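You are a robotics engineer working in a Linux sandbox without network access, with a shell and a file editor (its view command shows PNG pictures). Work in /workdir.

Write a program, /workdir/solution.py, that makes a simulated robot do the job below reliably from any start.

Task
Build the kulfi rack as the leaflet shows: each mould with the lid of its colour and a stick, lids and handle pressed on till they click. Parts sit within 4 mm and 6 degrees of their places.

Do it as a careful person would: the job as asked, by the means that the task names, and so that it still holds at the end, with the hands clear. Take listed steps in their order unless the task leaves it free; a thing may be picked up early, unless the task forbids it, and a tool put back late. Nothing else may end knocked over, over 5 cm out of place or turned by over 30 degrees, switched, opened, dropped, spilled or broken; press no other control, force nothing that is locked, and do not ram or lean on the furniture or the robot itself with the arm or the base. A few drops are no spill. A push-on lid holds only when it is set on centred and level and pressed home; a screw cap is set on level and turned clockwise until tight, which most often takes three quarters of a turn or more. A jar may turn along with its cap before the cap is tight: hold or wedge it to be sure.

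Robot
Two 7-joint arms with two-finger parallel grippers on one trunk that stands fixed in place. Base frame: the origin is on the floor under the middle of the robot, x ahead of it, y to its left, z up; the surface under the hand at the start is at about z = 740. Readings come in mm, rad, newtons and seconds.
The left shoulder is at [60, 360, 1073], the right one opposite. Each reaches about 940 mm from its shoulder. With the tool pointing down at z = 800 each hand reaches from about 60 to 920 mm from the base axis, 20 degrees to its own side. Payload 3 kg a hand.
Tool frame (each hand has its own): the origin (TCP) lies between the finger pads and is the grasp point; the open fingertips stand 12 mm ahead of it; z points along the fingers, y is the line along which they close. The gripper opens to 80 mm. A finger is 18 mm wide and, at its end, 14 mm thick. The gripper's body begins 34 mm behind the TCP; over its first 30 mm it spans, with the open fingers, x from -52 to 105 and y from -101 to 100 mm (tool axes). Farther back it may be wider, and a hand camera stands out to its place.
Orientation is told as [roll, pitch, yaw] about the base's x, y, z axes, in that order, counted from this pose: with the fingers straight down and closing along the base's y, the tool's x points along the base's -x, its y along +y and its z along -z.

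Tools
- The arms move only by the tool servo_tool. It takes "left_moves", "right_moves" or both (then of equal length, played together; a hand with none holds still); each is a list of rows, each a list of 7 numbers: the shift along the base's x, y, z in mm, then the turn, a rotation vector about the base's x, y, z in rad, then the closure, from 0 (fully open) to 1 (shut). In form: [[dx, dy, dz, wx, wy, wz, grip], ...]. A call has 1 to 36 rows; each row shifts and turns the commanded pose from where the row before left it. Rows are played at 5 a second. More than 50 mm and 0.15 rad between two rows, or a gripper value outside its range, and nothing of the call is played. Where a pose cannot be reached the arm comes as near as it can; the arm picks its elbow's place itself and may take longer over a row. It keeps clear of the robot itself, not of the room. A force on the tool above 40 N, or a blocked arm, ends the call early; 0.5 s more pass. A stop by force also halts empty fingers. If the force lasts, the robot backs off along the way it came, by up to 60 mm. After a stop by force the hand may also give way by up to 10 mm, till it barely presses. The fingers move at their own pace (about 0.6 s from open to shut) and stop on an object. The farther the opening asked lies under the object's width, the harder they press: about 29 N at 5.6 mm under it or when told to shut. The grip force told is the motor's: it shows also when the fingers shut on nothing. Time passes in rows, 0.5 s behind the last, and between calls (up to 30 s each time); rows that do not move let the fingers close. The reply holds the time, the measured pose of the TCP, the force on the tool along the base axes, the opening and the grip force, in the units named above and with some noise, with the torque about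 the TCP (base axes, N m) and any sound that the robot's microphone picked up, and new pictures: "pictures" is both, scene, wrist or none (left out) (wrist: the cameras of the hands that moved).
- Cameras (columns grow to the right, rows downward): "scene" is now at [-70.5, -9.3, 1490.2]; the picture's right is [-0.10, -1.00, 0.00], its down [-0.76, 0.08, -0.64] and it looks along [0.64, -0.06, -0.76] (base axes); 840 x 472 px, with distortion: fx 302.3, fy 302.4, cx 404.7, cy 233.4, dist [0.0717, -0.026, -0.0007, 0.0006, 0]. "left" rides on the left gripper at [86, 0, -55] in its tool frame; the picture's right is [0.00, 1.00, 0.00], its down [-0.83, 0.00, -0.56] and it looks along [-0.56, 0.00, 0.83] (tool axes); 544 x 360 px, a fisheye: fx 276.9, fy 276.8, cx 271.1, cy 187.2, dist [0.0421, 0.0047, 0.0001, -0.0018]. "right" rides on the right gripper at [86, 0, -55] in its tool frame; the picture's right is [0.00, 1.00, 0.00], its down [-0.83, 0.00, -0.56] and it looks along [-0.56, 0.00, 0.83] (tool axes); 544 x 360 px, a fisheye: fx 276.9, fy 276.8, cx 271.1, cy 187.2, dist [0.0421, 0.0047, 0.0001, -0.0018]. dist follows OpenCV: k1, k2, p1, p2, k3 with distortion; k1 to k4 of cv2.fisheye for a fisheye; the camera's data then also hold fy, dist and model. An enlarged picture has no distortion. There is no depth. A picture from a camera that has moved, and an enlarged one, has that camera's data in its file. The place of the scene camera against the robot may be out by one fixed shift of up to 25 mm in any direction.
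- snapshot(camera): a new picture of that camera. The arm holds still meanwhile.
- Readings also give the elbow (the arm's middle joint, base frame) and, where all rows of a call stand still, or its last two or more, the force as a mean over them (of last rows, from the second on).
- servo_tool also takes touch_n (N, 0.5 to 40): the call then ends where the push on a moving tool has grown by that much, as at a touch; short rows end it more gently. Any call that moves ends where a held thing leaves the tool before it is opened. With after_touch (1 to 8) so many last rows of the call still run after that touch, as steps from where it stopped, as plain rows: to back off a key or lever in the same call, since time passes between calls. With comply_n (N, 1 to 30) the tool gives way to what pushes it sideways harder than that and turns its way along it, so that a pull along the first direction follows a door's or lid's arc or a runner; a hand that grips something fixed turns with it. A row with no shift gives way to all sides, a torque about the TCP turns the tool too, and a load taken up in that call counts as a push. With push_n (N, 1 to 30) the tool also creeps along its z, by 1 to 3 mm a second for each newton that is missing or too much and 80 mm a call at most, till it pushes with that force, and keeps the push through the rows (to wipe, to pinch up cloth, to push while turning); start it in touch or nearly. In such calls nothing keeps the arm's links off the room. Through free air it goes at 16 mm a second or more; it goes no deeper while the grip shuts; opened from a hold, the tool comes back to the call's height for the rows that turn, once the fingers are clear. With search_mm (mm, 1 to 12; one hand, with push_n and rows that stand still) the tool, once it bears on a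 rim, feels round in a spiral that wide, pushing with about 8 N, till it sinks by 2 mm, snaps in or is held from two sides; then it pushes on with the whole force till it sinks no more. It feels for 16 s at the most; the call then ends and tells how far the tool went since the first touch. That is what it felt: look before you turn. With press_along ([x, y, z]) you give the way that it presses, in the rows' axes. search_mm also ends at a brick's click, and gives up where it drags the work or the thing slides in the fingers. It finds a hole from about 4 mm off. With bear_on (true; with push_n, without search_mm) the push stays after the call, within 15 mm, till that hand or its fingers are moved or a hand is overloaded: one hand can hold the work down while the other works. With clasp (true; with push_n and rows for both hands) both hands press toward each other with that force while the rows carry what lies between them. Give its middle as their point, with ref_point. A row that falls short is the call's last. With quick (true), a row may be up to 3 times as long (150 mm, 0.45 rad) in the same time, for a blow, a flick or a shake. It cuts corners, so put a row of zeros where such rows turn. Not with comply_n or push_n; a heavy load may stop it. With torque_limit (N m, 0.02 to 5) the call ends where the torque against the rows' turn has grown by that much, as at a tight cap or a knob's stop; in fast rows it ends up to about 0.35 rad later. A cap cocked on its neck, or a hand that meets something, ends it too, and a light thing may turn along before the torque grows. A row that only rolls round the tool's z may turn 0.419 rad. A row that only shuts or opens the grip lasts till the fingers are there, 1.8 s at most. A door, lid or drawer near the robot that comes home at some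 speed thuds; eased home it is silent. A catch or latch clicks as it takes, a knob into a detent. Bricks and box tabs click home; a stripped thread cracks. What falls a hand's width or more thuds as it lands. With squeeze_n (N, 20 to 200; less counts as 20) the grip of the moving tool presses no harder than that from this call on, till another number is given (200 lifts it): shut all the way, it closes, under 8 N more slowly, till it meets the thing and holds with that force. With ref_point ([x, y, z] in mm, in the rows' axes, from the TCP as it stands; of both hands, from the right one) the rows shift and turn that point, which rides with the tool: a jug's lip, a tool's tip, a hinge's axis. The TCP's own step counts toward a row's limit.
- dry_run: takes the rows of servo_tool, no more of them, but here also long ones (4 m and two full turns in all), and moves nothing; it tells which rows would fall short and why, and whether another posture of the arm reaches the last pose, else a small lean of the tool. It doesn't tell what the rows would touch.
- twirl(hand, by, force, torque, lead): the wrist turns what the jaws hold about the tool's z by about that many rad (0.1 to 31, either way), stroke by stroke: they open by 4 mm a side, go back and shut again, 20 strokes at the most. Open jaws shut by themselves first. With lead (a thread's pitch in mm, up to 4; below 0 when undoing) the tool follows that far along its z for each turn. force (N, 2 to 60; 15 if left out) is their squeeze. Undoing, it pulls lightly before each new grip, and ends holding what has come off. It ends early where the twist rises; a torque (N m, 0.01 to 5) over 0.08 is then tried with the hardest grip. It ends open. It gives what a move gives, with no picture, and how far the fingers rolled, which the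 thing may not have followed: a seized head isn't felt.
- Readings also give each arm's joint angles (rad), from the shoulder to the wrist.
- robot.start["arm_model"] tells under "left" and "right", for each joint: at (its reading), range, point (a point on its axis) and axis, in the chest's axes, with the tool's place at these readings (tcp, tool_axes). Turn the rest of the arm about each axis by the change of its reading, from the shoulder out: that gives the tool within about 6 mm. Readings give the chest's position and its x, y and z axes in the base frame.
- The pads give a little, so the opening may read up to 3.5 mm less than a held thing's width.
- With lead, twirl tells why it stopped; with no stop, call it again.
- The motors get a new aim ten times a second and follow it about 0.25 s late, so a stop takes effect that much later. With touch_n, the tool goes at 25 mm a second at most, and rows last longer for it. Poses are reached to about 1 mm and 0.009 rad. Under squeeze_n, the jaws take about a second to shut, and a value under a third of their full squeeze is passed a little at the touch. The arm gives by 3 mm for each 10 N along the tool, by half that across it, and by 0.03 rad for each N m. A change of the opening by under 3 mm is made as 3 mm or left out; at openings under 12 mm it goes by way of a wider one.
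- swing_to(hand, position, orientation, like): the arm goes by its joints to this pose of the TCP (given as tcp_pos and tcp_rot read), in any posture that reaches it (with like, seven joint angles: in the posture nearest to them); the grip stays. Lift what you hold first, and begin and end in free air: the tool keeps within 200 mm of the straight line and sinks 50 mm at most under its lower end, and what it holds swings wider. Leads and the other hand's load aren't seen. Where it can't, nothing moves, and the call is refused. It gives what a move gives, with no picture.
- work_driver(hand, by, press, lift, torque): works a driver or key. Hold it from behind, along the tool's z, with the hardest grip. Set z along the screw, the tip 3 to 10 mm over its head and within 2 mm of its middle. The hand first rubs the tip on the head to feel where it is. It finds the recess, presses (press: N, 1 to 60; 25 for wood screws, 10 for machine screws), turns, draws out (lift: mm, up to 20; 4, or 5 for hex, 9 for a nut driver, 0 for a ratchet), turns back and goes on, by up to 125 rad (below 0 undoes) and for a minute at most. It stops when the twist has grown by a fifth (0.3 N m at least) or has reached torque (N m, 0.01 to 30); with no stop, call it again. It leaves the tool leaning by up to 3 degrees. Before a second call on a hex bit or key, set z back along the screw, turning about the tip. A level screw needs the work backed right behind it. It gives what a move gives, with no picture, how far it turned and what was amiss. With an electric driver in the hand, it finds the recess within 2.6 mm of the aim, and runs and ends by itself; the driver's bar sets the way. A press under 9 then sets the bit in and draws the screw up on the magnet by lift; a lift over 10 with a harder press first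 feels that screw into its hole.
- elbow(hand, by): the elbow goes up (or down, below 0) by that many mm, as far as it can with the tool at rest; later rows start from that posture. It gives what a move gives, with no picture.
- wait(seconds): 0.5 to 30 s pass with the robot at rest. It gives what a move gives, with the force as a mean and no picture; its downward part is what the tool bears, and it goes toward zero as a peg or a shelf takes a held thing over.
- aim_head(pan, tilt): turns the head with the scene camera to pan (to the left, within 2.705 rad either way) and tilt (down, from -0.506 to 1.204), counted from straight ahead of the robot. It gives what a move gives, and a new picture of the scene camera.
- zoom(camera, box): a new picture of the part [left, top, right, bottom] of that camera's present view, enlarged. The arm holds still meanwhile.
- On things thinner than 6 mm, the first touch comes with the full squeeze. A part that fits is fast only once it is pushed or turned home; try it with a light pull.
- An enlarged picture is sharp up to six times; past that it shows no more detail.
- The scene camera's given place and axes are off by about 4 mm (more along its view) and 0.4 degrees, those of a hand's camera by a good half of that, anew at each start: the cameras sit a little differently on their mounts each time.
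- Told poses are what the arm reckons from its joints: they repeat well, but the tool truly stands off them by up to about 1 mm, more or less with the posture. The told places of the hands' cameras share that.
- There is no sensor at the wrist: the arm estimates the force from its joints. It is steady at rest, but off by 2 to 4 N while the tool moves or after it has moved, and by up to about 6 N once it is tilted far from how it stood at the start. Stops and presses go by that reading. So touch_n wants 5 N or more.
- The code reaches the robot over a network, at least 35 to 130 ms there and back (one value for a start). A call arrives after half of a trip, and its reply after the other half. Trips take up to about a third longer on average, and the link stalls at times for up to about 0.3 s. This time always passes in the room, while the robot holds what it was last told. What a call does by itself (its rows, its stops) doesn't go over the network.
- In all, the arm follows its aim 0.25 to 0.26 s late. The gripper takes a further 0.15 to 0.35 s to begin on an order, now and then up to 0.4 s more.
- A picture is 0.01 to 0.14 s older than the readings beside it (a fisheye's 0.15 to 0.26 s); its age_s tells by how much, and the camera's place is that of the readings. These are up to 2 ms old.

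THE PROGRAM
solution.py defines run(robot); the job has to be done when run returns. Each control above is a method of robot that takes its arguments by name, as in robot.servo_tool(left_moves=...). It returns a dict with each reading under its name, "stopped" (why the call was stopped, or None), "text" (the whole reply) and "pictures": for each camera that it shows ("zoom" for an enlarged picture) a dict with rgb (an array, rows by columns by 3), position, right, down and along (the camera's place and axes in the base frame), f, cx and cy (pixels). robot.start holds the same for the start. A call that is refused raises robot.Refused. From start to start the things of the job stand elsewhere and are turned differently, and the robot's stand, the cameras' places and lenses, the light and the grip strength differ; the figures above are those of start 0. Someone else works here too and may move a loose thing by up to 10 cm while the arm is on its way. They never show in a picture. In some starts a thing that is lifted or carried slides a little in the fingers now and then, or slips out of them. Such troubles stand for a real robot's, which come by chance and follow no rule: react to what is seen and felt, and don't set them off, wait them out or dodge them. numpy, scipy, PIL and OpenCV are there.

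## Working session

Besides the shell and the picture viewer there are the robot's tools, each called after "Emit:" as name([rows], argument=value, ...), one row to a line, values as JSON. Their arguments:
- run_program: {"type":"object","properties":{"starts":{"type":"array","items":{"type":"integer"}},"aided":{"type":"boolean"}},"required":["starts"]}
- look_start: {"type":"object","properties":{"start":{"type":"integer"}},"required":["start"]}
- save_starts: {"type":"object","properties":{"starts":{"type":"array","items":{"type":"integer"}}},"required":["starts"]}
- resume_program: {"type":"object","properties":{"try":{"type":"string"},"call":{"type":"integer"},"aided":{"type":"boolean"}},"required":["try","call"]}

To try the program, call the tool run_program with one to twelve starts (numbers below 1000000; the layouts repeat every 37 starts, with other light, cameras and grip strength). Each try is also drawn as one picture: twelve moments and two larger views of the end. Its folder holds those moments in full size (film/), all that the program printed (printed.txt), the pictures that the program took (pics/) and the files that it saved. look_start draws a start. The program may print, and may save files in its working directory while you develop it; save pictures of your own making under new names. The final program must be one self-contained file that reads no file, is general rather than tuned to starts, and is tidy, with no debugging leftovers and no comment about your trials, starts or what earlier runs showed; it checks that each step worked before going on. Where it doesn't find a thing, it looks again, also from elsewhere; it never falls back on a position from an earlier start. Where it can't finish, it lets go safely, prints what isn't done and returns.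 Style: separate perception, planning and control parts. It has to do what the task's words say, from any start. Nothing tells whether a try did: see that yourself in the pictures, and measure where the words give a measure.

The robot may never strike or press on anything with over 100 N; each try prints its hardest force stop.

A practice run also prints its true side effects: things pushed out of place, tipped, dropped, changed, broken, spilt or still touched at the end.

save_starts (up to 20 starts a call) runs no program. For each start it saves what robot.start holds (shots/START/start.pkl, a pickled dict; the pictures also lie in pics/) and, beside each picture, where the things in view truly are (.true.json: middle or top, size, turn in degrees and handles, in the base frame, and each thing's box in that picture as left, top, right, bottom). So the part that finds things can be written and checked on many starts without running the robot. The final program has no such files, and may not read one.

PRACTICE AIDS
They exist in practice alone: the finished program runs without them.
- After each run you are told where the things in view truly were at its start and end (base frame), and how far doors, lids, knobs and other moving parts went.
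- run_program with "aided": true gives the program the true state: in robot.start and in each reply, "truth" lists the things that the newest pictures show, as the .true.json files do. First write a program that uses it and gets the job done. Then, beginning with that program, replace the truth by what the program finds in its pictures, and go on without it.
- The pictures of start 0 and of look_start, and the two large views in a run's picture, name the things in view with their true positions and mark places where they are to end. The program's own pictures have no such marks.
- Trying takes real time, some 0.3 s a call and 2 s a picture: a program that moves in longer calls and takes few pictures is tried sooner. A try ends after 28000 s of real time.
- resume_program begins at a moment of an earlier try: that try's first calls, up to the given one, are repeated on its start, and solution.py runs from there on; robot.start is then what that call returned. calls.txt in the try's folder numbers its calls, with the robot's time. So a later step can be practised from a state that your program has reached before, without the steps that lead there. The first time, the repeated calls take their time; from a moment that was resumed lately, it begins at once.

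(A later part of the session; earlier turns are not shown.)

```bash
cd /workdir; sed -n 255,350p src/d_plan.py
```

```text
        if gaps.min() > 3:
            grips.append(Grip(pose, line, width, opening, slants))
    return grips


def grips_on_axis(shape, height, low, high, width, opening, steepest=91, shallow=0):
    return grips_on(shape, upright(0, 0, height), [(0, 0, low), (0, 0, high)], width, opening,
                    np.arange(-steepest, steepest + 1, 7), shallow=shallow)


def spins(step):
    return np.array([upright(0, 0, 0, turn * DEG) for turn in np.arange(0, 360, step)])


@dataclass(eq=False)
class Kind:
    """How a kind of part is taken and put in."""
    shape: Shape
    grips: list
    spins: np.ndarray       # the turns that leave the part as it is
    rests: list             # the stances in which it may be put aside
    depth: float            # by which it goes into its seat
    hover: float            # height over its seat from which both are looked at
    slack: float = 3.0      # by which it may stand high before it is pressed
    snaps: bool = False


STICK_WIDTH = 4.9
BAR = [(-40, 0, BAR_HEIGHT), (40, 0, BAR_HEIGHT)]
SOCKET = [(PIN_PLACES[1], 0, 1), (PIN_PLACES[1], 0, 21)]

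POSTS = Kind(POST, grips_on_axis(POST, 40, 17, 47, 18, 36), spins(7.5),
             [POST_STANDING, POST_LYING], depth=16, hover=45)
DECKS = Kind(
    DECK,
    [replace(grip, cost=abs(x) / 3) for x in (0, -54, 54)
     for grip in grips_on(DECK, upright(x, 0, 4, np.pi / 2), [(x, 0, 0), (x, 0, 5)], 14.3, 30,
                          np.arange(-35, 36, 3.5), slants=True)],
    spins(180), [DECK_FLAT], depth=18, hover=50)
MOULDS = Kind(MOULD, grips_on_axis(MOULD, 74, 60, 85, 41, 62, shallow=8), spins(7.5),
              [MOULD_STANDING, MOULD_LYING], depth=53, hover=85)
LIDS = Kind(LID, grips_on_axis(LID, 6, 0, 11, 47, 64, steepest=175), spins(7.5),
            [LID_FLAT], depth=8, hover=50, slack=4, snaps=True)
STICKS = Kind(
    STICK,
    grips_on_axis(STICK, 117, 0, 125, STICK_WIDTH, 22)
    + [replace(grip, cost=25) for grip in grips_on_axis(STICK, 75, 0, 125, STICK_WIDTH, 22)[::2]],
    np.vstack([spins(7.5), spins(7.5) @ make_pose((0, 0, 125), (np.pi, 0, 0))]),
    [STICK_LYING], depth=91, hover=125, slack=8)
HANDLES = Kind(
    HANDLE,
    grips_on(HANDLE, upright(0, 0, BAR_HEIGHT), BAR, 15.3, 36, (-14, -7, 0, 7, 14), (-24, 24))
    + grips_on(HANDLE, upright(0, 0, BAR_HEIGHT), BAR, 15.3, 30, (-14, 0, 14),
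               (-90, -82, -68, -54, -40, 40, 54, 68, 82, 90))
    + [grip for turn in (-np.pi / 2, np.pi / 2)
       for grip in grips_on(HANDLE, upright(PIN_PLACES[1], 0, 12, turn), SOCKET, 17.6, 34,
                            (-105, -90, -75, 75, 90, 105))],
    spins(180), [HANDLE_STANDING, HANDLE_LYING], depth=14, hover=45, slack=7, snaps=True)
KINDS = {kind.shape: kind for kind in (POSTS, DECKS, MOULDS, LIDS, STICKS, HANDLES)}


@dataclass
class Reach:
    """A tool pose at a part, the way by which the open hand leaves, and the part's spin."""
    cost: float
    tool: np.ndarray
    way: np.ndarray
    spin: np.ndarray


def way_in(thing, reach):
    """The pose from which a hand closes in on a part, and the one from which it looks first."""
    level = reach.tool[2, 3]
    clear = max(thing.points[:, 2].max() - level, 0) + 22 if reach.way is UP else SWEEP
    entry = shifted(reach.tool, clear * reach.way)
    return entry, raised(entry, max(level + 45 + 0.45 * span_of(thing) - entry[2, 3], 0))


def spun_tools(side, kind, pose, tool_in_part):
    """The tool's poses for all spins of a part at this pose, and their strain, also lifted."""
    tools = pose @ kind.spins @ tool_in_part
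    costs = np.maximum(strain(side, tools), strain(side, raised(tools, 90)))
    if kind.shape.round:
        costs[abs(tools[:, 2, 1]) > 0.08] = np.inf
    sight = unit(tools[:, :3, :3] @ HAND_CAMERA + 40 * UP)
    return costs + excess((0.5 - sight[:, 2]) / 0.17), tools


def reach_for(side, grip, obstacles, cost, tool, spin):
    """The reach at this tool pose, by the less crowded of the ways that are open to it."""
    along = -tool[:3, 2]
    ways = [along] if abs(tool[2, 1]) > 0.45 else [UP, along][:1 + grip.slants]
    costs = [cost + obstacles.crowding(side, tool, grip.opening, way) + 3 * (way is not UP)
             for way in ways]
    return Reach(min(costs), tool, ways[np.argmin(costs)], spin)
```

```bash
cd /workdir; cat src/g_handle.py
```

```text
# ======================================================================================
# Handling parts
# ======================================================================================

# Where a stick is tried, off the middle of its hole: along the pads and across them.
DABS = [(0, 0), (3.5, 0), (-3.5, 0), (0, 3.5), (0, -3.5), (7, 0), (-7, 0)]


@contextlib.contextmanager
def trying(name):
    """Tells of a setback and goes on, unless the held part is gone."""
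    try:
        yield
    except Slip:
        raise
    except Setback as why:
        print(f"{name}: {why}")


class Handler:
    """Takes parts, carries them and sets them down, and checks each move by sight and by touch."""

    def __init__(self, crew, observer):
        self.crew, self.observer, self.world = crew, observer, crew.world

    # ------------------------------------------------------------ taking

    def pick(self, plan):
        """Measures a thing from close by, takes it as planned and lifts it clear."""
        arm, thing, grip = self.crew.take(plan.side), plan.thing, plan.grip
        arm.opening = max(grip.opening, 50)
        self.crew.travel(way_in(thing, plan.pick)[1])
        self.observer.sight(thing, 8 if thing.carrier else 13)
        spun = replace(KINDS[thing.shape], spins=plan.pick.spin[None])
        reach = next(plan_picks(arm.side, spun, grip, thing.pose, self.crew.obstacles(thing)), None)
        if reach is None:
            raise Setback(f"the fingers have no room at the {thing.name}")
        self.crew.check_room(reach.tool)
        try:
            self.reach_in(thing, grip, reach)
            arm.grasp(thing, grip, reach.spin)
        except Setback:
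            thing.miss()
            raise
        way = reach.way if reach.way[2] > 0.9 else UP
        arm.way_out = way, shifted(reach.tool, (48 if way is UP else SWEEP) * way)
        arm.withdraw()

    def reach_in(self, thing, grip, reach):
        """Brings the open fingers round a thing; round a thin one, they feel for the table."""
        arm, entry = self.crew.arm, way_in(thing, reach)[0]
        arm.opening = grip.opening
        arm.go_to(entry)
        arm.way_out = reach.way, entry
        if arm.close_in(reach.tool, touch=10, step=5, way=reach.way):
            arm.move(shifted(arm.pose, 0.7 * reach.way), step=5)
        elif plane_gaps(reach.tool, grip.opening)[0] < 1:
            arm.feel_for_table(reach.tool)
        else:
            arm.go_to(reach.tool, within=0.8)
        if (arm.ahead_of(reach.tool, reach.way) > 3
                and grip.bite(np.linalg.inv(thing.pose @ reach.spin) @ arm.pose) < 1):
            raise Setback(f"the fingers met something on the way to the {thing.name}")

    def hand_over(self):
        """Passes a lid that is held from its underside to the other hand."""
        giver, taker, lid = self.crew.arm, self.crew.other, self.crew.arm.part
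        self.crew.rise()
        self.observer.look_at_hold()
        for give, take, grip in at_most(30, plan_handovers(giver.side, taker.side, giver.hold)):
            entry = take @ make_pose((0, 0, -SWEEP))
            if self.crew.can_travel(give) and taker.reaches([entry, take]):
                break
        else:
            raise Setback("the hands can't meet")
        self.crew.travel(give)
        giver.go_to(give)
        rest, lid.pose = upright(*lid.pose[:2, 3], TABLE), giver.carried.pose
        try:
            taker.opening = grip.opening
            taker.go_to(entry)
            taker.way_out = -take[:3, 2], entry
            taker.close_in(take, touch=10, step=5, way=-take[:3, 2])
            taker.go_to(take)
            taker.grasp(lid, grip, np.eye(4))
            giver.let_go(rest)
            giver.way_out, taker.way_out = (-give[:3, 2], give @ make_pose((0, 0, -SWEEP))), None
        finally:
            lid.pose, self.crew.arm = rest, giver if taker.part else taker
            self.crew.take(self.crew.other.side)

    # ------------------------------------------------------------ raking

    def rake(self, thing):
        """Gives a thing a push with the held stick and looks where it went; tells if it could."""
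        arm = self.crew.arm
        for stroke, *_ in at_most(6, Raking(self.world, thing, arm.part, arm.side,
                                            arm.hold).series()):
            start = stroke.tool(arm.hold)
            if self.crew.can_travel(raised(start, RAKE_HOVER), start, shifted(start, stroke.shift)):
                break
        else:
            return False
        self.crew.travel(raised(start, RAKE_HOVER))
        self.observer.look_at_hold()
        start = stroke.tool(arm.hold)
        arm.go_to(raised(start, RAKE_HOVER))
        arm.way_out = UP, arm.aim
        try:
            arm.close_in(raised(start, 4), touch=7, step=5)
            arm.feel_for_table(start)
            if arm.ahead_of(start) > 6:
                raise Setback(f"the stick met something on the way to the {thing.name}")
            arm.close_in(shifted(arm.aim, stroke.shift), touch=7, step=3, way=-stroke.way)
            thing.pose = stroke.after.pose
            arm.move(shifted(arm.aim, -4 * stroke.way), step=5)
        finally:
            thing.miss()
        self.observer.find_missing()
        return True

    # ------------------------------------------------------------ setting down

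    def placing(self, goal, hover, spin=None):
        """A reach that brings the held part to a goal, with this spin or the best."""
        arm, kind = self.crew.arm, KINDS[self.crew.arm.part.shape]
        spun = kind if spin is None else replace(kind, spins=spin[None])
        for reach in at_most(8, plan_placings(arm.side, spun, arm.grip, arm.hold, arm.aim, goal,
                                              self.crew.obstacles())):
            if spin is not None or self.crew.can_travel(raised(reach.tool, hover), reach.tool):
                return reach
        raise Setback(f"the {arm.part.name} can't be set there as it is held")

    def put_in(self, seat):
        """Sets the held part in its seat, lets go and checks that it stays there."""
        arm, thing = self.crew.arm, self.crew.arm.part
        for _ in range(3):
            with trying(seat.name):
                arm.withdraw()
                self.observer.find_missing()
                reach = self.hover_over(seat)
                self.insert(seat.kind, reach.tool)
                break
        else:
            raise Setback(f"the {thing.name} is not in")
        self.release(reach, seat.pose())
        if thing.lost or not thing.is_at(seat.pose()):
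            raise Setback(f"the {thing.name} did not stay in its seat")
        seat.part, thing.carrier = thing, seat.bearers[0].carrier or seat.bearers[0]

    def hover_over(self, seat):
        """Holds the part over its seat and measures both; gives the reach that joins them."""
        if not seat.ready:
            raise Setback("what is to bear it is out of place")
        reach = self.placing(seat.pose(), seat.kind.hover)
        self.crew.travel(raised(reach.tool, seat.kind.hover))
        if seat.kind is HANDLES:
            self.observer.look_at_hold()
            self.observer.check_rack()
        else:
            self.observer.line_up(seat.bearers, seat.spots())
        return self.placing(seat.pose(), seat.kind.hover, reach.spin)

    def insert(self, kind, goal):
        """Lowers the held part into its seat, feeling for it if need be, and presses it home."""
        arm = self.crew.arm
        self.crew.check_room(goal)
        arm.go_to(raised(goal, kind.depth + 6), within=0.5)
        arm.way_out, arm.snapped = (UP, raised(goal, kind.hover)), False
        way = self.thread(kind, goal) if kind.shape is STICK else UP
        if kind.depth < 25 or not arm.close_in(raised(goal, 8), touch=9, step=5, way=way):
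            arm.close_in(raised(goal, -4), touch=9, step=2)
        if (arm.ahead_of(goal) > kind.slack and kind.shape is not STICK
                and not (kind.snaps and arm.snapped)):
            arm.feel_for_hole(12)
        if arm.ahead_of(goal) > kind.slack + 0.5 and not (kind.snaps and arm.snapped):
            raise Setback(f"the {arm.part.name} does not go in")
        for force in (20, 27, 33) if kind.snaps else ():
            if not arm.snapped:
                arm.close_in(raised(goal, -4 - 0.35 * force), touch=force, step=1.5)
                arm.move(raised(arm.pose, 0.5), step=5)
        if kind.snaps and not arm.snapped:
            raise Setback(f"the {arm.part.name} does not click")
        arm.move(raised(arm.pose, 0.5), step=5)

    def thread(self, kind, goal):
        """Dabs round a hole till the held stick enters it; gives the way back from the goal.

        A stick would swivel in the fingers if it were dragged along.
        """
        arm, across = self.crew.arm, goal[:3, 1]
        for dab in DABS @ np.array([np.cross(across, UP), across]):
            over = shifted(raised(goal, kind.depth + 6), dab)
            if dab.any():
                arm.move(raised(arm.aim, -arm.ahead_of(over)), step=5)
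                arm.go_to(over, within=0.5)
            if not arm.close_in(raised(over, -18), touch=6, step=2):
                return unit(arm.aim[:3, 3] - goal[:3, 3])
        raise Setback("the stick does not find its hole")

    def release(self, reach, pose):
        """Lets the held part go at this pose, draws back and looks where it is."""
        arm, thing = self.crew.arm, self.crew.arm.part
        arm.let_go(pose)
        entry, lookout = way_in(thing, replace(reach, tool=arm.aim))
        arm.way_out = reach.way, entry
        arm.withdraw()
        arm.move(lookout, step=20)
        if not self.observer.sees_in_place(thing):
            thing.miss()
            self.observer.find_missing()

    def put_down(self, pose):
        """Sets the held part down outside the rack."""
        arm, hover = self.crew.arm, KINDS[self.crew.arm.part.shape].hover
        reach = self.placing(pose, hover)
        self.crew.travel(raised(reach.tool, hover))
        self.observer.look_at_hold()
        reach = self.placing(pose, hover, reach.spin)
        self.crew.check_room(reach.tool)
        arm.go_to(raised(reach.tool, 40))
        arm.way_out = UP, arm.aim
        if not arm.close_in(raised(reach.tool, 6), touch=9, step=5):
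            arm.close_in(raised(reach.tool, -4), touch=7, step=2)
        if arm.ahead_of(reach.tool) > 14:
            raise Setback(f"something is in the way of the {arm.part.name}")
        arm.move(raised(arm.pose, 0.5), step=5)
        self.release(reach, pose)

    def free_hand(self):
        """Draws the working hand back, and puts what it holds where it was or on a free place."""
        arm, thing = self.crew.arm, self.crew.arm.part
        with contextlib.suppress(Setback):
            arm.withdraw()
        if arm.part:
            free = rest_poses(self.world, thing, thing.pose, self.crew.obstacles())
            for pose in [thing.pose, *free[:6]]:
                with contextlib.suppress(Setback):
                    if arm.part:
                        self.put_down(pose)
        if arm.part:
            self.put_back()

    def put_back(self):
        """Lowers the held part where it was taken, by touch alone."""
        arm, thing = self.crew.arm, self.crew.arm.part
        with contextlib.suppress(Setback):
            taken_at = thing.pose @ np.linalg.inv(arm.first_hold)
            self.crew.travel(raised(taken_at, KINDS[thing.shape].hover))
        if arm.part:
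            with contextlib.suppress(Slip):
                arm.close_in(ON_TABLE, touch=8, step=5)
                arm.let_go(arm.carried.pose)
                thing.miss()
        self.crew.rise()
```

```bash
cd /workdir; cat src/a_geometry.py
```

```text
"""Builds the kulfi rack: posts, deck, moulds, lids, sticks and handle, in the leaflet's order.

The file has these parts: geometry (shapes of the parts and of the hand), perception (finding and
measuring parts in pictures), planning (choosing arm, grip and way), control (moving the arms),
keeping track of the things (where to look, and when), handling parts, and the job itself.
Lengths are in mm and angles in rad; poses are 4 x 4 matrices.
"""
import contextlib
import copy
import functools
import heapq
import itertools
from collections import Counter
from dataclasses import dataclass, replace

import cv2
import numpy as np
from scipy import ndimage
from scipy.optimize import least_squares
from scipy.spatial import ConvexHull, cKDTree
from scipy.spatial.transform import Rotation

# ======================================================================================
# Geometry
# ======================================================================================

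TABLE = 740.0
UP = np.array([0.0, 0.0, 1.0])
DEG = np.pi / 180


def make_pose(position=(0, 0, 0), turn=(0, 0, 0)):
    """The pose with this position and this rotation vector."""
    pose = np.eye(4)
    pose[:3, :3] = Rotation.from_rotvec(turn).as_matrix()
    pose[:3, 3] = position
    return pose


def upright(x, y, z, yaw=0.0):
    return make_pose((x, y, z), (0, 0, yaw))


def shifted(pose, shift):
    return make_pose(shift) @ pose


def raised(pose, height):
    return shifted(pose, height * UP)


def facing_away(pose):
    """The pose of a symmetric long part in which its y points away from the robot."""
    return pose if pose[:2, 1] @ pose[:2, 3] > 0 else pose @ upright(0, 0, 0, np.pi)


def carry(pose, points):
    """Points given in the frame of a pose, as seen from outside."""
    return np.asarray(points, float) @ pose[:3, :3].T + pose[:3, 3]


def inside_frame(pose, points):
    """Points given from outside, as seen in the frame of a pose."""
    return (np.asarray(points, float) - pose[:3, 3]) @ pose[:3, :3]


def yaw_of(pose):
    return np.arctan2(pose[1, 0], pose[0, 0])


def lean_of(pose):
    return np.arccos(np.clip(pose[2, 2], -1, 1))


def wrap(angle):
    return (angle + np.pi) % (2 * np.pi) - np.pi


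def unit(vectors):
    return vectors / (np.linalg.norm(vectors, axis=-1, keepdims=True) + 1e-9)


def dot(first, second):
    return (first * second).sum(-1)


def spread(xs, ys, zs):
    return np.array(list(itertools.product(xs, ys, zs)), float)


def circle(radius, z, spacing, centre=(0, 0)):
    """Points and tangents round a level circle."""
    a = np.linspace(0, 2 * np.pi, max(14, int(2 * np.pi * radius / spacing)), endpoint=False)
    points = np.c_[centre[0] + radius * np.cos(a), centre[1] + radius * np.sin(a), a * 0 + z]
    return points, np.c_[-np.sin(a), np.cos(a), a * 0]


def segment(start, end, spacing):
    """Points and tangents along a straight line, without its ends."""
    start, along = np.asarray(start, float), np.subtract(end, start)
    count = max(2, int(np.linalg.norm(along) / spacing))
    steps = (np.arange(count)[:, None] + 0.5) / count
    return start + steps * along, np.tile(unit(along), (count, 1))


class Lathe:
    """A solid of revolution. Wall and bore are lists of (z, radius); rims show as edges."""

    def __init__(self, wall, rims=(), bore=None, at=(0, 0, 0), turn=(0, 0, 0), outline=True):
        self.wall, self.rims, self.outline = np.array(wall, float), rims, outline
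        self.bore = None if bore is None else np.array(bore, float)
        self.pose = make_pose(at, turn)

    def curves(self, eye, spacing):
        found = [circle(r, z, spacing) for z, r in self.rims]
        bearing, distance = np.arctan2(eye[1], eye[0]), np.hypot(eye[0], eye[1]) + 1e-6
        for (z0, r0), (z1, r1) in zip(self.wall, self.wall[1:]):
            if not self.outline or z1 - z0 < 4:
                continue
            cosine = (r0 + (r1 - r0) * (eye[2] - z0) / (z1 - z0)) / distance
            if abs(cosine) < 0.95:
                for a in bearing + np.array([-1, 1]) * np.arccos(cosine):
                    c, s = np.cos(a), np.sin(a)
                    found.append(segment((r0 * c, r0 * s, z0), (r1 * c, r1 * s, z1), spacing))
        return found

    def contains(self, points):
        radius, z = np.hypot(points[..., 0], points[..., 1]), points[..., 2]
        within = (z > self.wall[0, 0] + 0.1) & (z < self.wall[-1, 0] - 0.1)
        within &= radius < np.interp(z, *self.wall.T) - 0.1
        if self.bore is not None:
            within &= radius > np.interp(z, *self.bore.T) + 0.1
        return within

    def balls(self):
        low, high = self.wall[0, 0], self.wall[-1, 0]
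        levels = np.linspace(low + 1, high - 1, int((high - low) / 9) + 2)
        found = []
        for z, r in zip(levels, np.interp(levels, *self.wall.T)):
            if r < 5:
                found.append([[0, 0, z, r]])
            else:
                ring = circle(r - 1, z, 9)[0][::1 if r > 10 else 2]
                found.append(np.c_[ring, np.ones(len(ring))])
        return np.vstack(found)


class Plate:
    """A flat box from z = 0 up. Holes are (x, radius) along its middle line."""

    def __init__(self, size, corner=0, holes=(), at=(0, 0, 0), turn=(0, 0, 0), underside=True):
        self.half, self.top = np.array(size[:2]) / 2, size[2]
        self.levels = (0, self.top) if underside else (self.top,)
        self.corner, self.holes, self.pose = corner, holes, make_pose(at, turn)

    def curves(self, eye, spacing):
        (a, b), c = self.half, self.corner
        found = []
        for z in self.levels:
            found += [circle(r, z, spacing, (x, 0)) for x, r in self.holes]
            for s in (-1, 1):
                found.append(segment((c - a, s * b, z), (a - c, s * b, z), 2 * spacing))
                found.append(segment((s * a, c - b, z), (s * a, b - c, z), spacing))
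        return found

    def contains(self, points):
        x, y, z = np.moveaxis(points, -1, 0)
        within = (abs(x) < self.half[0] - 0.1) & (abs(y) < self.half[1] - 0.1)
        within &= (z > 0.1) & (z < self.top - 0.1)
        for centre, radius in self.holes:
            within &= np.hypot(x - centre, y) > radius + 0.1
        return within

    def balls(self):
        spacing = np.clip(self.half[1] / 8, 9, 30)
        x, y = np.meshgrid(*[np.linspace(-h, h, int(2 * h / spacing) + 2) for h in self.half])
        top = np.c_[x.ravel(), y.ravel(), np.full(x.size, self.top - 0.5)]
        return np.c_[top, np.full(x.size, 0.5)][self.contains(top * (0.99, 0.99, 1))]


class Shape:
    """A part made of solids. Its edges are sampled at the given spacing.

    The marks are points in it that show a paint (none: the part's own colour) from any side.
    """

    def __init__(self, solids, spacing, marks=(), paint=""):
        self.solids, self.spacing, self.marks, self.paint = solids, spacing, marks, paint
        clouds = [(solid.pose, solid.balls()) for solid in solids]
        self.balls = np.vstack([np.c_[carry(pose, b[:, :3]), b[:, 3]] for pose, b in clouds])
        self.middle = (self.balls[:, :3].min(0) + self.balls[:, :3].max(0)) / 2
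        self.radius = np.linalg.norm(self.balls[:, :3] - self.middle, axis=1).max() + 5
        self.round = len(solids) == 1 and isinstance(solids[0], Lathe)

    def edges(self, eye):
        """Points and tangents of the edges as seen from the eye, hidden ones included."""
        points, tangents = [], []
        for solid in self.solids:
            for along, tangent in solid.curves(inside_frame(solid.pose, eye), self.spacing):
                points.append(carry(solid.pose, along))
                tangents.append(tangent @ solid.pose[:3, :3].T)
        return np.vstack(points), np.vstack(tangents)

    def contains(self, points):
        return np.any([s.contains(inside_frame(s.pose, points)) for s in self.solids], axis=0)


PIN_PLACES = (-122.0, 122.0)
MOULD_PLACES = {"orange": -81.0, "green": -27.0, "pink": 27.0, "purple": 81.0}
POST_STANDS = spread((-36, 36), [0], [8])
STICK_STANDS = spread((-54, -18, 18, 54), [40], [8])
DECK_STAND, HANDLE_STAND = (0, 0, 20), (0, 45.5, 9)
BAR_HEIGHT = 103.5
LEAFLET_LEAN = 29 * DEG

BASE = Shape(
    [Plate((275.7, 83.8, 9), corner=14, at=(0, 0, 0.8))]
    + [Lathe([(10, 11), (26.2, 11)], [(26.2, 11), (26.2, 7.8), (24.5, 6.4)], at=(x, 0, 0),
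             bore=[(24.5, 6.4), (26.2, 7.8)]) for x in PIN_PLACES], 2.5,
    spread((-100, 0, 100), (-30, 30), [6]), "pale")
POST = Shape([Lathe([(0, 4.8), (1.5, 6), (17, 6), (17.01, 8.9), (48.2, 8.9), (48.21, 4), (64, 4),
                     (68, 1.5)], [(1.2, 5.7), (17, 8.9), (48.2, 8.9)])], 1.5,
             spread((-4, 4), (-4, 4), (26, 35, 44)), "black")
DECK = Shape([Plate((272.3, 54, 4.7), at=(0, 0, 0.3), holes=[(x, 4.8) for x in PIN_PLACES]
                    + [(x, 19.5) for x in MOULD_PLACES.values()])], 3,
             spread((-108, -54, 0, 54, 108), (-19, 19), [3]), "pale")
MOULD = Shape([Lathe(
    [(0, 14.2), (58.2, 18.9), (58.3, 19.55), (75.1, 21), (75.2, 20.3), (85.2, 21.05)],
    [(0.7, 14.25), (58.3, 19.55), (75.1, 21), (85.2, 21.05), (85.2, 20.15), (77.7, 20.1)],
    bore=[(77.2, -1), (77.3, 20.15), (85.2, 20.15)])], 2.5, circle(15, 68, 9)[0])
LID = Shape([Lathe([(0, 24), (11, 24), (11.01, 7.5), (19, 7.5)],
                   [(0, 24), (11, 24), (19, 7.5), (17, 3)], bore=[(17, 3), (19, 5)])], 2,
            circle(17, 5, 9)[0])
STICK_WALL = [(0, 1.6), (1.5, 2.5), (123.5, 2.5), (125, 1.6)]
STICK = Shape([Lathe(STICK_WALL, STICK_WALL)], 6, spread([0], [0], range(8, 120, 10)), "straw")
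HANDLE = Shape(
    [Lathe([(0, 8.9), (22, 8.9), (22.01, 3), (92, 3)], [(0, 8.9), (22, 8.9)], at=(x, 0, 0))
     for x in PIN_PLACES]
    + [Lathe([(0, 7.8), (42, 7.8), (45, 5.8), (45.01, 3), (115, 3)], [(45, 5.8), (45, 3.05)],
             at=(0, 0, BAR_HEIGHT), turn=(0, side * np.pi / 2, 0)) for side in (-1, 1)], 2.5,
    np.vstack([spread((-36, -12, 12, 36), [0], [BAR_HEIGHT]), spread(PIN_PLACES, [0], (7, 15))]),
    "red")
HOLDER = Shape(
    [Plate((150, 76, 8), corner=8, at=(0, 19, 0))]
    + [Lathe([(0, 8), (35, 8)], [(35, 8)], at=stand) for stand in STICK_STANDS]
    + [Lathe([(0, 10), (10, 10)], [(10, 10)], at=stand) for stand in POST_STANDS], 3)
TRAY = Shape(
    [Plate((278, 90, 8), corner=6, at=(0, 18, 0))]
    + [Plate((8, 58, 12), at=(x, 1, 8)) for x in (-54, 54)]
    + [Lathe([(8, 4), (21, 4)], [(21, 4)], at=(x, HANDLE_STAND[1], 0)) for x in PIN_PLACES], 3)
LEAFLET = Shape([Plate((420, 300, 8), turn=(np.pi / 2 - LEAFLET_LEAN, 0, 0), underside=False,
                       at=carry(make_pose(turn=(-LEAFLET_LEAN, 0, 0)), (0, 8, 150)))], 8)
LEAFLET_PROP = Shape([Plate((420, 265, 2), at=(0, 165, 131), turn=(-1.43, 0, 0))], 50)


@dataclass(eq=False)
class Thing:
    """Something on the table, with the pose where it was last seen.

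    The carrier is the thing that it sits in. If it is missing, lost_at tells where to look first.
    """
    name: str
    shape: Shape
    pose: np.ndarray
    colour: str = ""
    carrier: "Thing" = None
    lost_at: np.ndarray = None

    @property
    def middle(self):
        return carry(self.pose, self.shape.middle)

    @property
    def points(self):
        return carry(self.pose, self.shape.balls[:, :3])

    @property
    def lost(self):
        return self.lost_at is not None or (self.carrier is not None and self.carrier.lost)

    @property
    def is_loose(self):
        """Whether it stands by itself and belongs to what may be moved."""
        return self.carrier is None and self.shape not in (TRAY, LEAFLET, LEAFLET_PROP)

    def miss(self):
        """Takes note that it is not where it was; what it sits in may have been moved."""
        for thing in filter(None, (self, self.carrier)):
            thing.lost_at = thing.middle

    def is_at(self, pose):
        """Whether this pose is its own, as nearly as a picture tells."""
        off = carry(pose, self.shape.middle) - self.middle
        axes = abs(dot(pose[:3, :3].T, self.pose[:3, :3].T))[[2] if self.shape.round else [0, 2]]
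        return np.hypot(*off[:2]) < 7.5 and abs(off[2]) < 4.5 and axes.min() > np.cos(6 * DEG)

    def balls(self):
        return np.c_[self.points, self.shape.balls[:, 3]]

    def contains(self, points):
        near = np.linalg.norm(points - self.middle, axis=-1) < self.shape.radius
        near[near] = self.shape.contains(inside_frame(self.pose, points[near]))
        return near


class World:
    """The things on the table, the part of it that belongs to the job, and the wall behind it.

    The wall's pose has its z pointing into the room.
    """

    def __init__(self):
        self.things = []
        self.borders = None
        self.wall = make_pose((0, 0, -1000))

    def add(self, *fields, **more):
        self.things.append(Thing(*fields, **more))
        return self.things[-1]

    def all_of(self, shape, colour=""):
        return [thing for thing in self.things if thing.shape is shape and thing.colour == colour]

    def others(self, *left_out):
        return [thing for thing in self.things if thing not in left_out]

    def riders(self, carrier):
        return [thing for thing in self.things if thing.carrier is carrier]

    def blockers(self, *left_out):
        """The things that may hide something from a camera."""
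        return [thing for thing in self.others(*left_out)
                if not thing.lost and thing.shape is not LEAFLET_PROP]

    def loose_near(self, places, *left_out):
        return [thing for thing in self.others(*left_out) if thing.is_loose
                and np.linalg.norm((thing.middle - places)[:, :2], axis=1).min() < 110]

    def assembly(self, carrier):
        """A thing and all that sits in it, as one thing."""
        if not self.riders(carrier):
            return carrier
        solids = list(carrier.shape.solids)
        for rider in self.riders(carrier):
            for solid in map(copy.copy, rider.shape.solids if rider.lost_at is None else ()):
                solid.pose = np.linalg.inv(carrier.pose) @ rider.pose @ solid.pose
                solids.append(solid)
        shape = carrier.shape
        return replace(carrier, shape=Shape(solids, shape.spacing, shape.marks, shape.paint))

    def move(self, thing, pose):
        """Takes note of where a thing was seen; what sits in it goes along."""
        for rider in self.riders(thing):
            rider.pose = pose @ np.linalg.inv(thing.pose) @ rider.pose
        thing.pose, thing.lost_at = pose, None

    def shift(self, by):
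        for thing in self.things:
            thing.pose = shifted(thing.pose, by)
        self.borders[:, 2] -= self.borders[:, :2] @ by[:2]
        self.wall = shifted(self.wall, by)

    def mark_out(self):
        """Takes the ground that the job's things stand on as the place where it may work."""
        points = np.vstack([thing.points for thing in self.blockers()])
        self.borders = ConvexHull(points[points[:, 2] < TABLE + 30, :2]).equations

    def overhang(self, points):
        """How far each point lies outside that place."""
        return (points[..., :2] @ self.borders[:, :2].T + self.borders[:, 2]).max(-1)

    def grid(self, centre, spacing):
        """Points all over that place and round it, the nearest to the centre first."""
        steps = spacing * np.arange(-5, 6)
        points = spread(steps, steps, [0]) + centre
        points = points[self.overhang(points) < 0.7 * spacing]
        return points[np.argsort(np.linalg.norm(points - centre, axis=1))]


# The hand as boxes in the tool frame, each given by two corners.
HAND_BODY = np.array([
    [(-22, -102, -104), (22, 102, -35)], [(-32, -50, -104), (32, 50, -60)],
    [(-53, -18, -86), (-20, 18, -44)], [(20, -18, -90), (111, 18, -46)],
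    [(-30, -88, -145), (30, 88, -104)], [(-48, -48, -290), (48, 48, -104)]], float)


def finger_boxes(gap):
    inner = gap / 2
    one = np.array([[(-9, inner, -8), (9, inner + 15, 12)],
                    [(-10, inner + 1, -36), (10, inner + 26, -8)]])
    other = one.copy()
    other[:, :, 1] = -one[:, ::-1, 1]
    return np.vstack([one, other])


def box_distance(boxes, points):
    """Distance of each point from the nearest box; below zero inside."""
    over = abs(points[..., None, :] - boxes.mean(1)) - (boxes[:, 1] - boxes[:, 0]) / 2
    return (np.linalg.norm(np.maximum(over, 0), axis=-1) + np.minimum(over.max(-1), 0)).min(-1)


@dataclass
class Fingers:
    """The fingers of a hand, as something that hides parts from a camera."""
    pose: np.ndarray
    gap: float

    def contains(self, points):
        near = np.linalg.norm(points - self.pose[:3, 3], axis=-1) < 80
        local = inside_frame(self.pose, points[near])
        near[near] = box_distance(finger_boxes(self.gap), local) < 0
        return near
```

```bash
cd /workdir; sed -n 350,402p src/d_plan.py; cd dev; time python3 t48.py
```

```text
def plan_picks(side, kind, grip, pose, obstacles):
    """The reaches that take a part with this grip, the fingers clear of what it rests on."""
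    def work_out(cost, tool, spin):
        rise = unit(UP - tool[2, 1] * tool[:3, 1])
        lack = (0.5 if grip.width < 20 else 1.5) - plane_gaps(tool, grip.opening)[0]
        for height in max(lack, 0) / max(rise[2], 0.3) + np.arange(0, 9, 2):
            lifted = shifted(tool, height * rise)
            if obstacles.hand_gaps(lifted, grip.opening)[0] > 2:
                break
        bite = grip.bite(np.linalg.inv(pose @ spin) @ lifted)
        if bite < 0.6:
            return None
        return reach_for(side, grip, obstacles, cost + excess((7 - bite) / 1.7), lifted, spin)

    return best_first(zip(*spun_tools(side, kind, pose, grip.pose), kind.spins), work_out)


def plan_placings(side, kind, grip, hold, start, goal, obstacles):
    """The reaches that bring a part, held so, to its goal from this pose of the tool."""
    def work_out(cost, tool, spin):
        on_the_way = between(side, raised(start, 80), raised(tool, 60), (0.25, 0.5, 0.75))
        cost += min(strain(side, on_the_way).max(), 60) / 3
        return reach_for(side, grip, obstacles, cost, tool, spin)

    costs, tools = spun_tools(side, kind, goal, np.linalg.inv(hold))
    costs += abs(heading(side, tools) - heading(side, start))
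    return best_first(zip(costs, tools, kind.spins), work_out)


@dataclass
class Transfer:
    """A way to take a thing, and to bring it to a goal: its seat, or a place to put it aside."""
    cost: float
    thing: Thing
    side: str
    grip: Grip
    pick: Reach
    goal: np.ndarray = None
    place: Reach = None
    aside: bool = False

    @property
    def hold(self):
        return np.linalg.inv(self.pick.tool) @ self.thing.pose @ self.pick.spin


class Pickup:
    """Plans what can be done with a thing where it is. Grips that failed before cost more."""

    def __init__(self, thing, obstacles, failures):
        self.thing, self.kind = thing, KINDS[thing.shape]
[595. -84. 750.] [483. -63. 749.] [9. 5. 0.]
take ['r-91:6', 'r+91:7', 'l+91:7', 'l-91:7']
direct []
place left [(-42, 32), (-35, 11), (-28, 5), (-21, 4), (-14, 4), (-7, 3), (0, 2), (7, 2), (14, 3), (21, 4), (28, 5), (35, 7), (42, 12), (49, 18), (56, 30)]
place right [(-42, 16), (-35, 10), (-28, 5), (-21, 3), (-14, 3), (-7, 1), (0, 1), (7, 1), (14, 1), (21, 2), (28, 3), (35, 4), (42, 6), (49, 12), (56, 37)]
49
[ 595. -246.  740.] [ 0.  0. 10.] ['r+0:1'] []
[ 667. -138.  740.] [ 0.  0. 10.] ['r+0:1'] []
[523. -84. 740.] [ 0.  0. 10.] ['r+0:1'] []
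[631.  42. 740.] [ 0.  0. 10.] ['r-21:5'] []
{(np.float64(840.0), np.float64(80.0)), (np.float64(800.0), np.float64(260.0)), (np.float64(600.0), np.float64(-220.0)), (np.float64(520.0), np.float64(-60.0)), (np.float64(820.0), np.float64(140.0)), (np.float64(500.0), np.float64(-60.0)), (np.float64(920.0), np.float64(120.0)), (np.float64(640.0), np.float64(-160.0)), (np.float64(800.0), np.float64(140.0)), (np.float64(840.0), np.float64(100.0)), (np.float64(820.0), np.float64(240.0)), (np.float64(620.0), np.float64(20.0)), (np.float64(740.0), np.float64(-80.0)), (np.float64(520.0), np.float64(-40.0)), (np.float64(820.0), np.float64(160.0)), (np.float64(600.0), np.float64(-240.0)), (np.float64(520.0), np.float64(-80.0)), (np.float64(660.0), np.float64(80.0)), (np.float64(640.0), np.float64(40.0)), (np.float64(920.0), np.float64(140.0)), (np.float64(660.0), np.float64(-140.0)), (np.float64(640.0), np.float64(-180.0)), (np.float64(580.0), np.float64(-240.0))}
real	0m17.589s
user	0m17.545s
sys	0m0.096s
```

```bash
cd /workdir; sed -n 1,140p src/c_find.py
```

```text
# ======================================================================================
# Perception: finding a part anywhere in a picture
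# ======================================================================================

@dataclass(eq=False)
class Stance:
    """A way for a part to rest, and the colours that it then shows.

    Each probe is (points of the part, colour, whether they should have it); no colour means the
    part's own. The part looks the same again after the given turn about the vertical. With no
    turn it is round, and its points are given with x toward the camera.
    """
    rest: np.ndarray
    probes: list
    turn: float = 0.0

    def at(self, height):
        """The same stance on something of this height."""
        return replace(self, rest=raised(self.rest, height))


def resting(shape, turn=(0, 0, 0)):
    """The pose of a shape that is turned so and rests on the table over the origin."""
    thing = Thing("", shape, make_pose(turn=turn))
    balls = thing.balls()
    lowest = (balls[:, 2] - balls[:, 3]).min() if any(turn) else 0
    return shifted(thing.pose, (*-thing.middle[:2], TABLE - lowest))


def on_leaflet(xs, heights):
    return np.array([(x, h * np.sin(LEAFLET_LEAN), h * np.cos(LEAFLET_LEAN))
                     for x in xs for h in heights])


def handle_tipped(angle):
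    return Stance(resting(HANDLE, (angle * DEG, 0, 0)), [
        (spread((-36, -12, 12, 36), [0], [BAR_HEIGHT]), "red", True),
        (np.vstack([spread(PIN_PLACES, [0], (7, 15)), [(0, 0, BAR_HEIGHT)]]), "red", True),
        (spread((-60, 60), [0], [BAR_HEIGHT]), "red", False)], 2 * np.pi if angle else np.pi)


def stick_tipped(angle):
    return Stance(resting(STICK, (0, angle * DEG, 0)), [
        (spread([0], [0], (8, 62, 117)), "straw", True),
        (spread([0], [0], np.linspace(5, 120, 12)), "straw", True),
        (spread([0], [0], (-16, -9, 134, 141)), "straw", False)], np.pi * (1 + (angle < 90)))


ON_TABLE = upright(0, 0, TABLE)
ON_SIDE = (0, np.pi / 2, 0)

DECK_FLAT = Stance(ON_TABLE, [
    (spread((-108, 0, 108), (-17, 17), [5]), "pale", True),
    (spread(MOULD_PLACES.values(), (-6, 6), [4]), "pale", False),
    (spread((-130, -54, 54, 130), (-19, 19), [5]), "pale", True),
    (np.vstack([spread((-100, 0, 100), (-38, 38), [3]), spread((-148, 148), (-15, 15), [3])]),
     "pale", False)], np.pi)
BASE_FLAT = Stance(ON_TABLE, [
    (spread((-100, 0, 100), (-30, 30), [10]), "pale", True),
    (spread((-128, -81, -27, 27, 81, 128), (-28, 0, 28), [10]), "pale", True),
    (spread((-100, -35, 35, 100), (-53, 53), [8]), "pale", False),
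    (spread((-150, 150), (-25, 25), [8]), "pale", False)], np.pi)
HOLDER_FULL = Stance(ON_TABLE, [
    *[(stand + spread([0], [0], (22, 29, 36)), "black", True) for stand in POST_STANDS],
    (spread((-58, -12, 0, 12, 58), (-12, 12), [37]), "black", False)], 2 * np.pi)
LEAFLET_STANDING = Stance(ON_TABLE, [
    (on_leaflet((-195, -10, 195), [8]), "pale", True),
    (spread((-190, -120, -40, 40, 120, 190), [-14], [0]), "pale", False),
    (on_leaflet((-200, 200), (25, 60, 100, 150, 220)), "pale", True),
    (np.vstack([on_leaflet((-224, 224), [4]), spread((-224, 224), [-8], [0])]), "pale", False)],
    2 * np.pi)
POST_STANDING = Stance(ON_TABLE, [
    (spread([6], (-4, 4), (22, 30, 38)), "black", True),
    (spread([0], (-17, 17), (22, 38)), "black", False)])
POST_LYING = Stance(resting(POST, ON_SIDE), [
    (spread([-3], (-3, 3), (21, 32, 43)), "black", True),
    (spread([0], (-17, 17), (21, 32, 43)), "black", False)], 2 * np.pi)
MOULD_STANDING = Stance(ON_TABLE, [
    (circle(11, 85, 9)[0], "", True),
    (np.array([(19, 0, 70), (16.5, 9.5, 70), (16.5, -9.5, 70)]), "", True),
    (spread([16], (-5, 0, 5), (25, 42)), "", False),
    (np.vstack([spread((-8, 4), (-29, 29), [85]), [(-30, 0, 85)]]), "", False)])
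MOULD_LYING = Stance(resting(MOULD, (0, np.pi / 2 - np.arctan(6.7 / 85), 0)), [
    (np.vstack([spread([-19], [0], (61, 69)), spread([-15], (-12, 12), (61, 69))]), "", True),
    (np.vstack([spread([-15], (-6, 0, 6), (8, 22, 36, 50)), [(-20, 0, 80)]]), "pale", True),
    (spread([0], (-31, 31), (20, 65)), "", False)], 2 * np.pi)
LID_FLAT = Stance(ON_TABLE, [
    (circle(17, 12, 9)[0], "", True),
    (np.vstack([spread((-8, 8), (-31, 31), [6]), [(31, 0, 0), (-31, 0, 12)]]), "", False)])
LID_OVERTURNED = Stance(resting(LID, (np.pi, 0, 0)), [
    (circle(17, 0, 9)[0], "", True),
    (np.vstack([spread((-8, 8), (-31, 31), [6]), [(33, 0, 12), (-31, 0, 0)]]), "", False)])
LID_ON_EDGE = Stance(resting(LID, ON_SIDE), [
    (np.vstack([spread([-12], (-17, 17), [6]), spread([-22], (-7, 7), [6])]), "", True),
    (np.vstack([spread([0], (-33, 33), [6]), spread([0], [0], (-26, 38))]), "", False)], 2 * np.pi)
STICK_LYING = stick_tipped(90)
HANDLE_STANDING, HANDLE_LYING = handle_tipped(0), handle_tipped(90)

# The stances in which each shape is looked for; the first is the one that it has at the start.
STANCES = {
    BASE: [BASE_FLAT], HOLDER: [HOLDER_FULL], LEAFLET: [LEAFLET_STANDING], TRAY: [],
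    DECK: [DECK_FLAT.at(DECK_STAND[2]), DECK_FLAT],
    POST: [POST_STANDING.at(8), POST_LYING],
    MOULD: [MOULD_STANDING, MOULD_LYING],
    LID: [LID_FLAT, LID_OVERTURNED, LID_ON_EDGE],
    STICK: [STICK_LYING, *map(stick_tipped, (60, 35))],
    HANDLE: [HANDLE_STANDING.at(HANDLE_STAND[2]), HANDLE_STANDING.at(40), HANDLE_LYING,
             HANDLE_LYING.at(14), *[handle_tipped(angle).at(4) for angle in (20, 40, 60, 75)]]}


def span_of(thing):
    """How far a thing reaches out sideways from its middle."""
    return np.linalg.norm((thing.points - thing.middle)[:, :2], axis=1).max()


def colour_score(view, stance, colour, x, y, yaw):
    """For each place and turn, how well the colours there match the stance's probes."""
    score, live = np.ones(len(x)), np.arange(len(x))
    for points, paint, wanted in stance.probes:
        cos, sin = np.cos(yaw[live, None]), np.sin(yaw[live, None])
        px, py, pz = carry(stance.rest, points).T
        world = np.stack(np.broadcast_arrays(x[live, None] + cos * px - sin * py,
                                             y[live, None] + sin * px + cos * py, pz), -1)
        pixels = np.rint(view.project(world)).astype(int)
        shown = view.shows(pixels, 0)
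        pixels[~shown] = 0
        share = view.paint(paint or colour)[pixels[..., 1], pixels[..., 0]]
        score[live] *= np.where(shown, share if wanted else 1 - share, 0.4 * (not wanted)).mean(1)
        live = live[score[live] > 0.15]
    return np.where(score > 0.15, score, 0)


def spot(view, thing, stance, centre, radius):
    """Yields the likeliest poses of a thing near the centre, judged by colour alone."""
    span = span_of(replace(thing, pose=stance.rest))
    step = 3.5 if span < 100 else 6.0
    x, y = np.mgrid[-radius:radius:step, -radius:radius:step].reshape(2, -1)
    x, y = np.array([x, y])[:, np.hypot(x, y) < radius] + np.array(centre)[:2, None]
    if stance.turn:
        yaws = np.arange(0, stance.turn, 1.2 * step / span)
```

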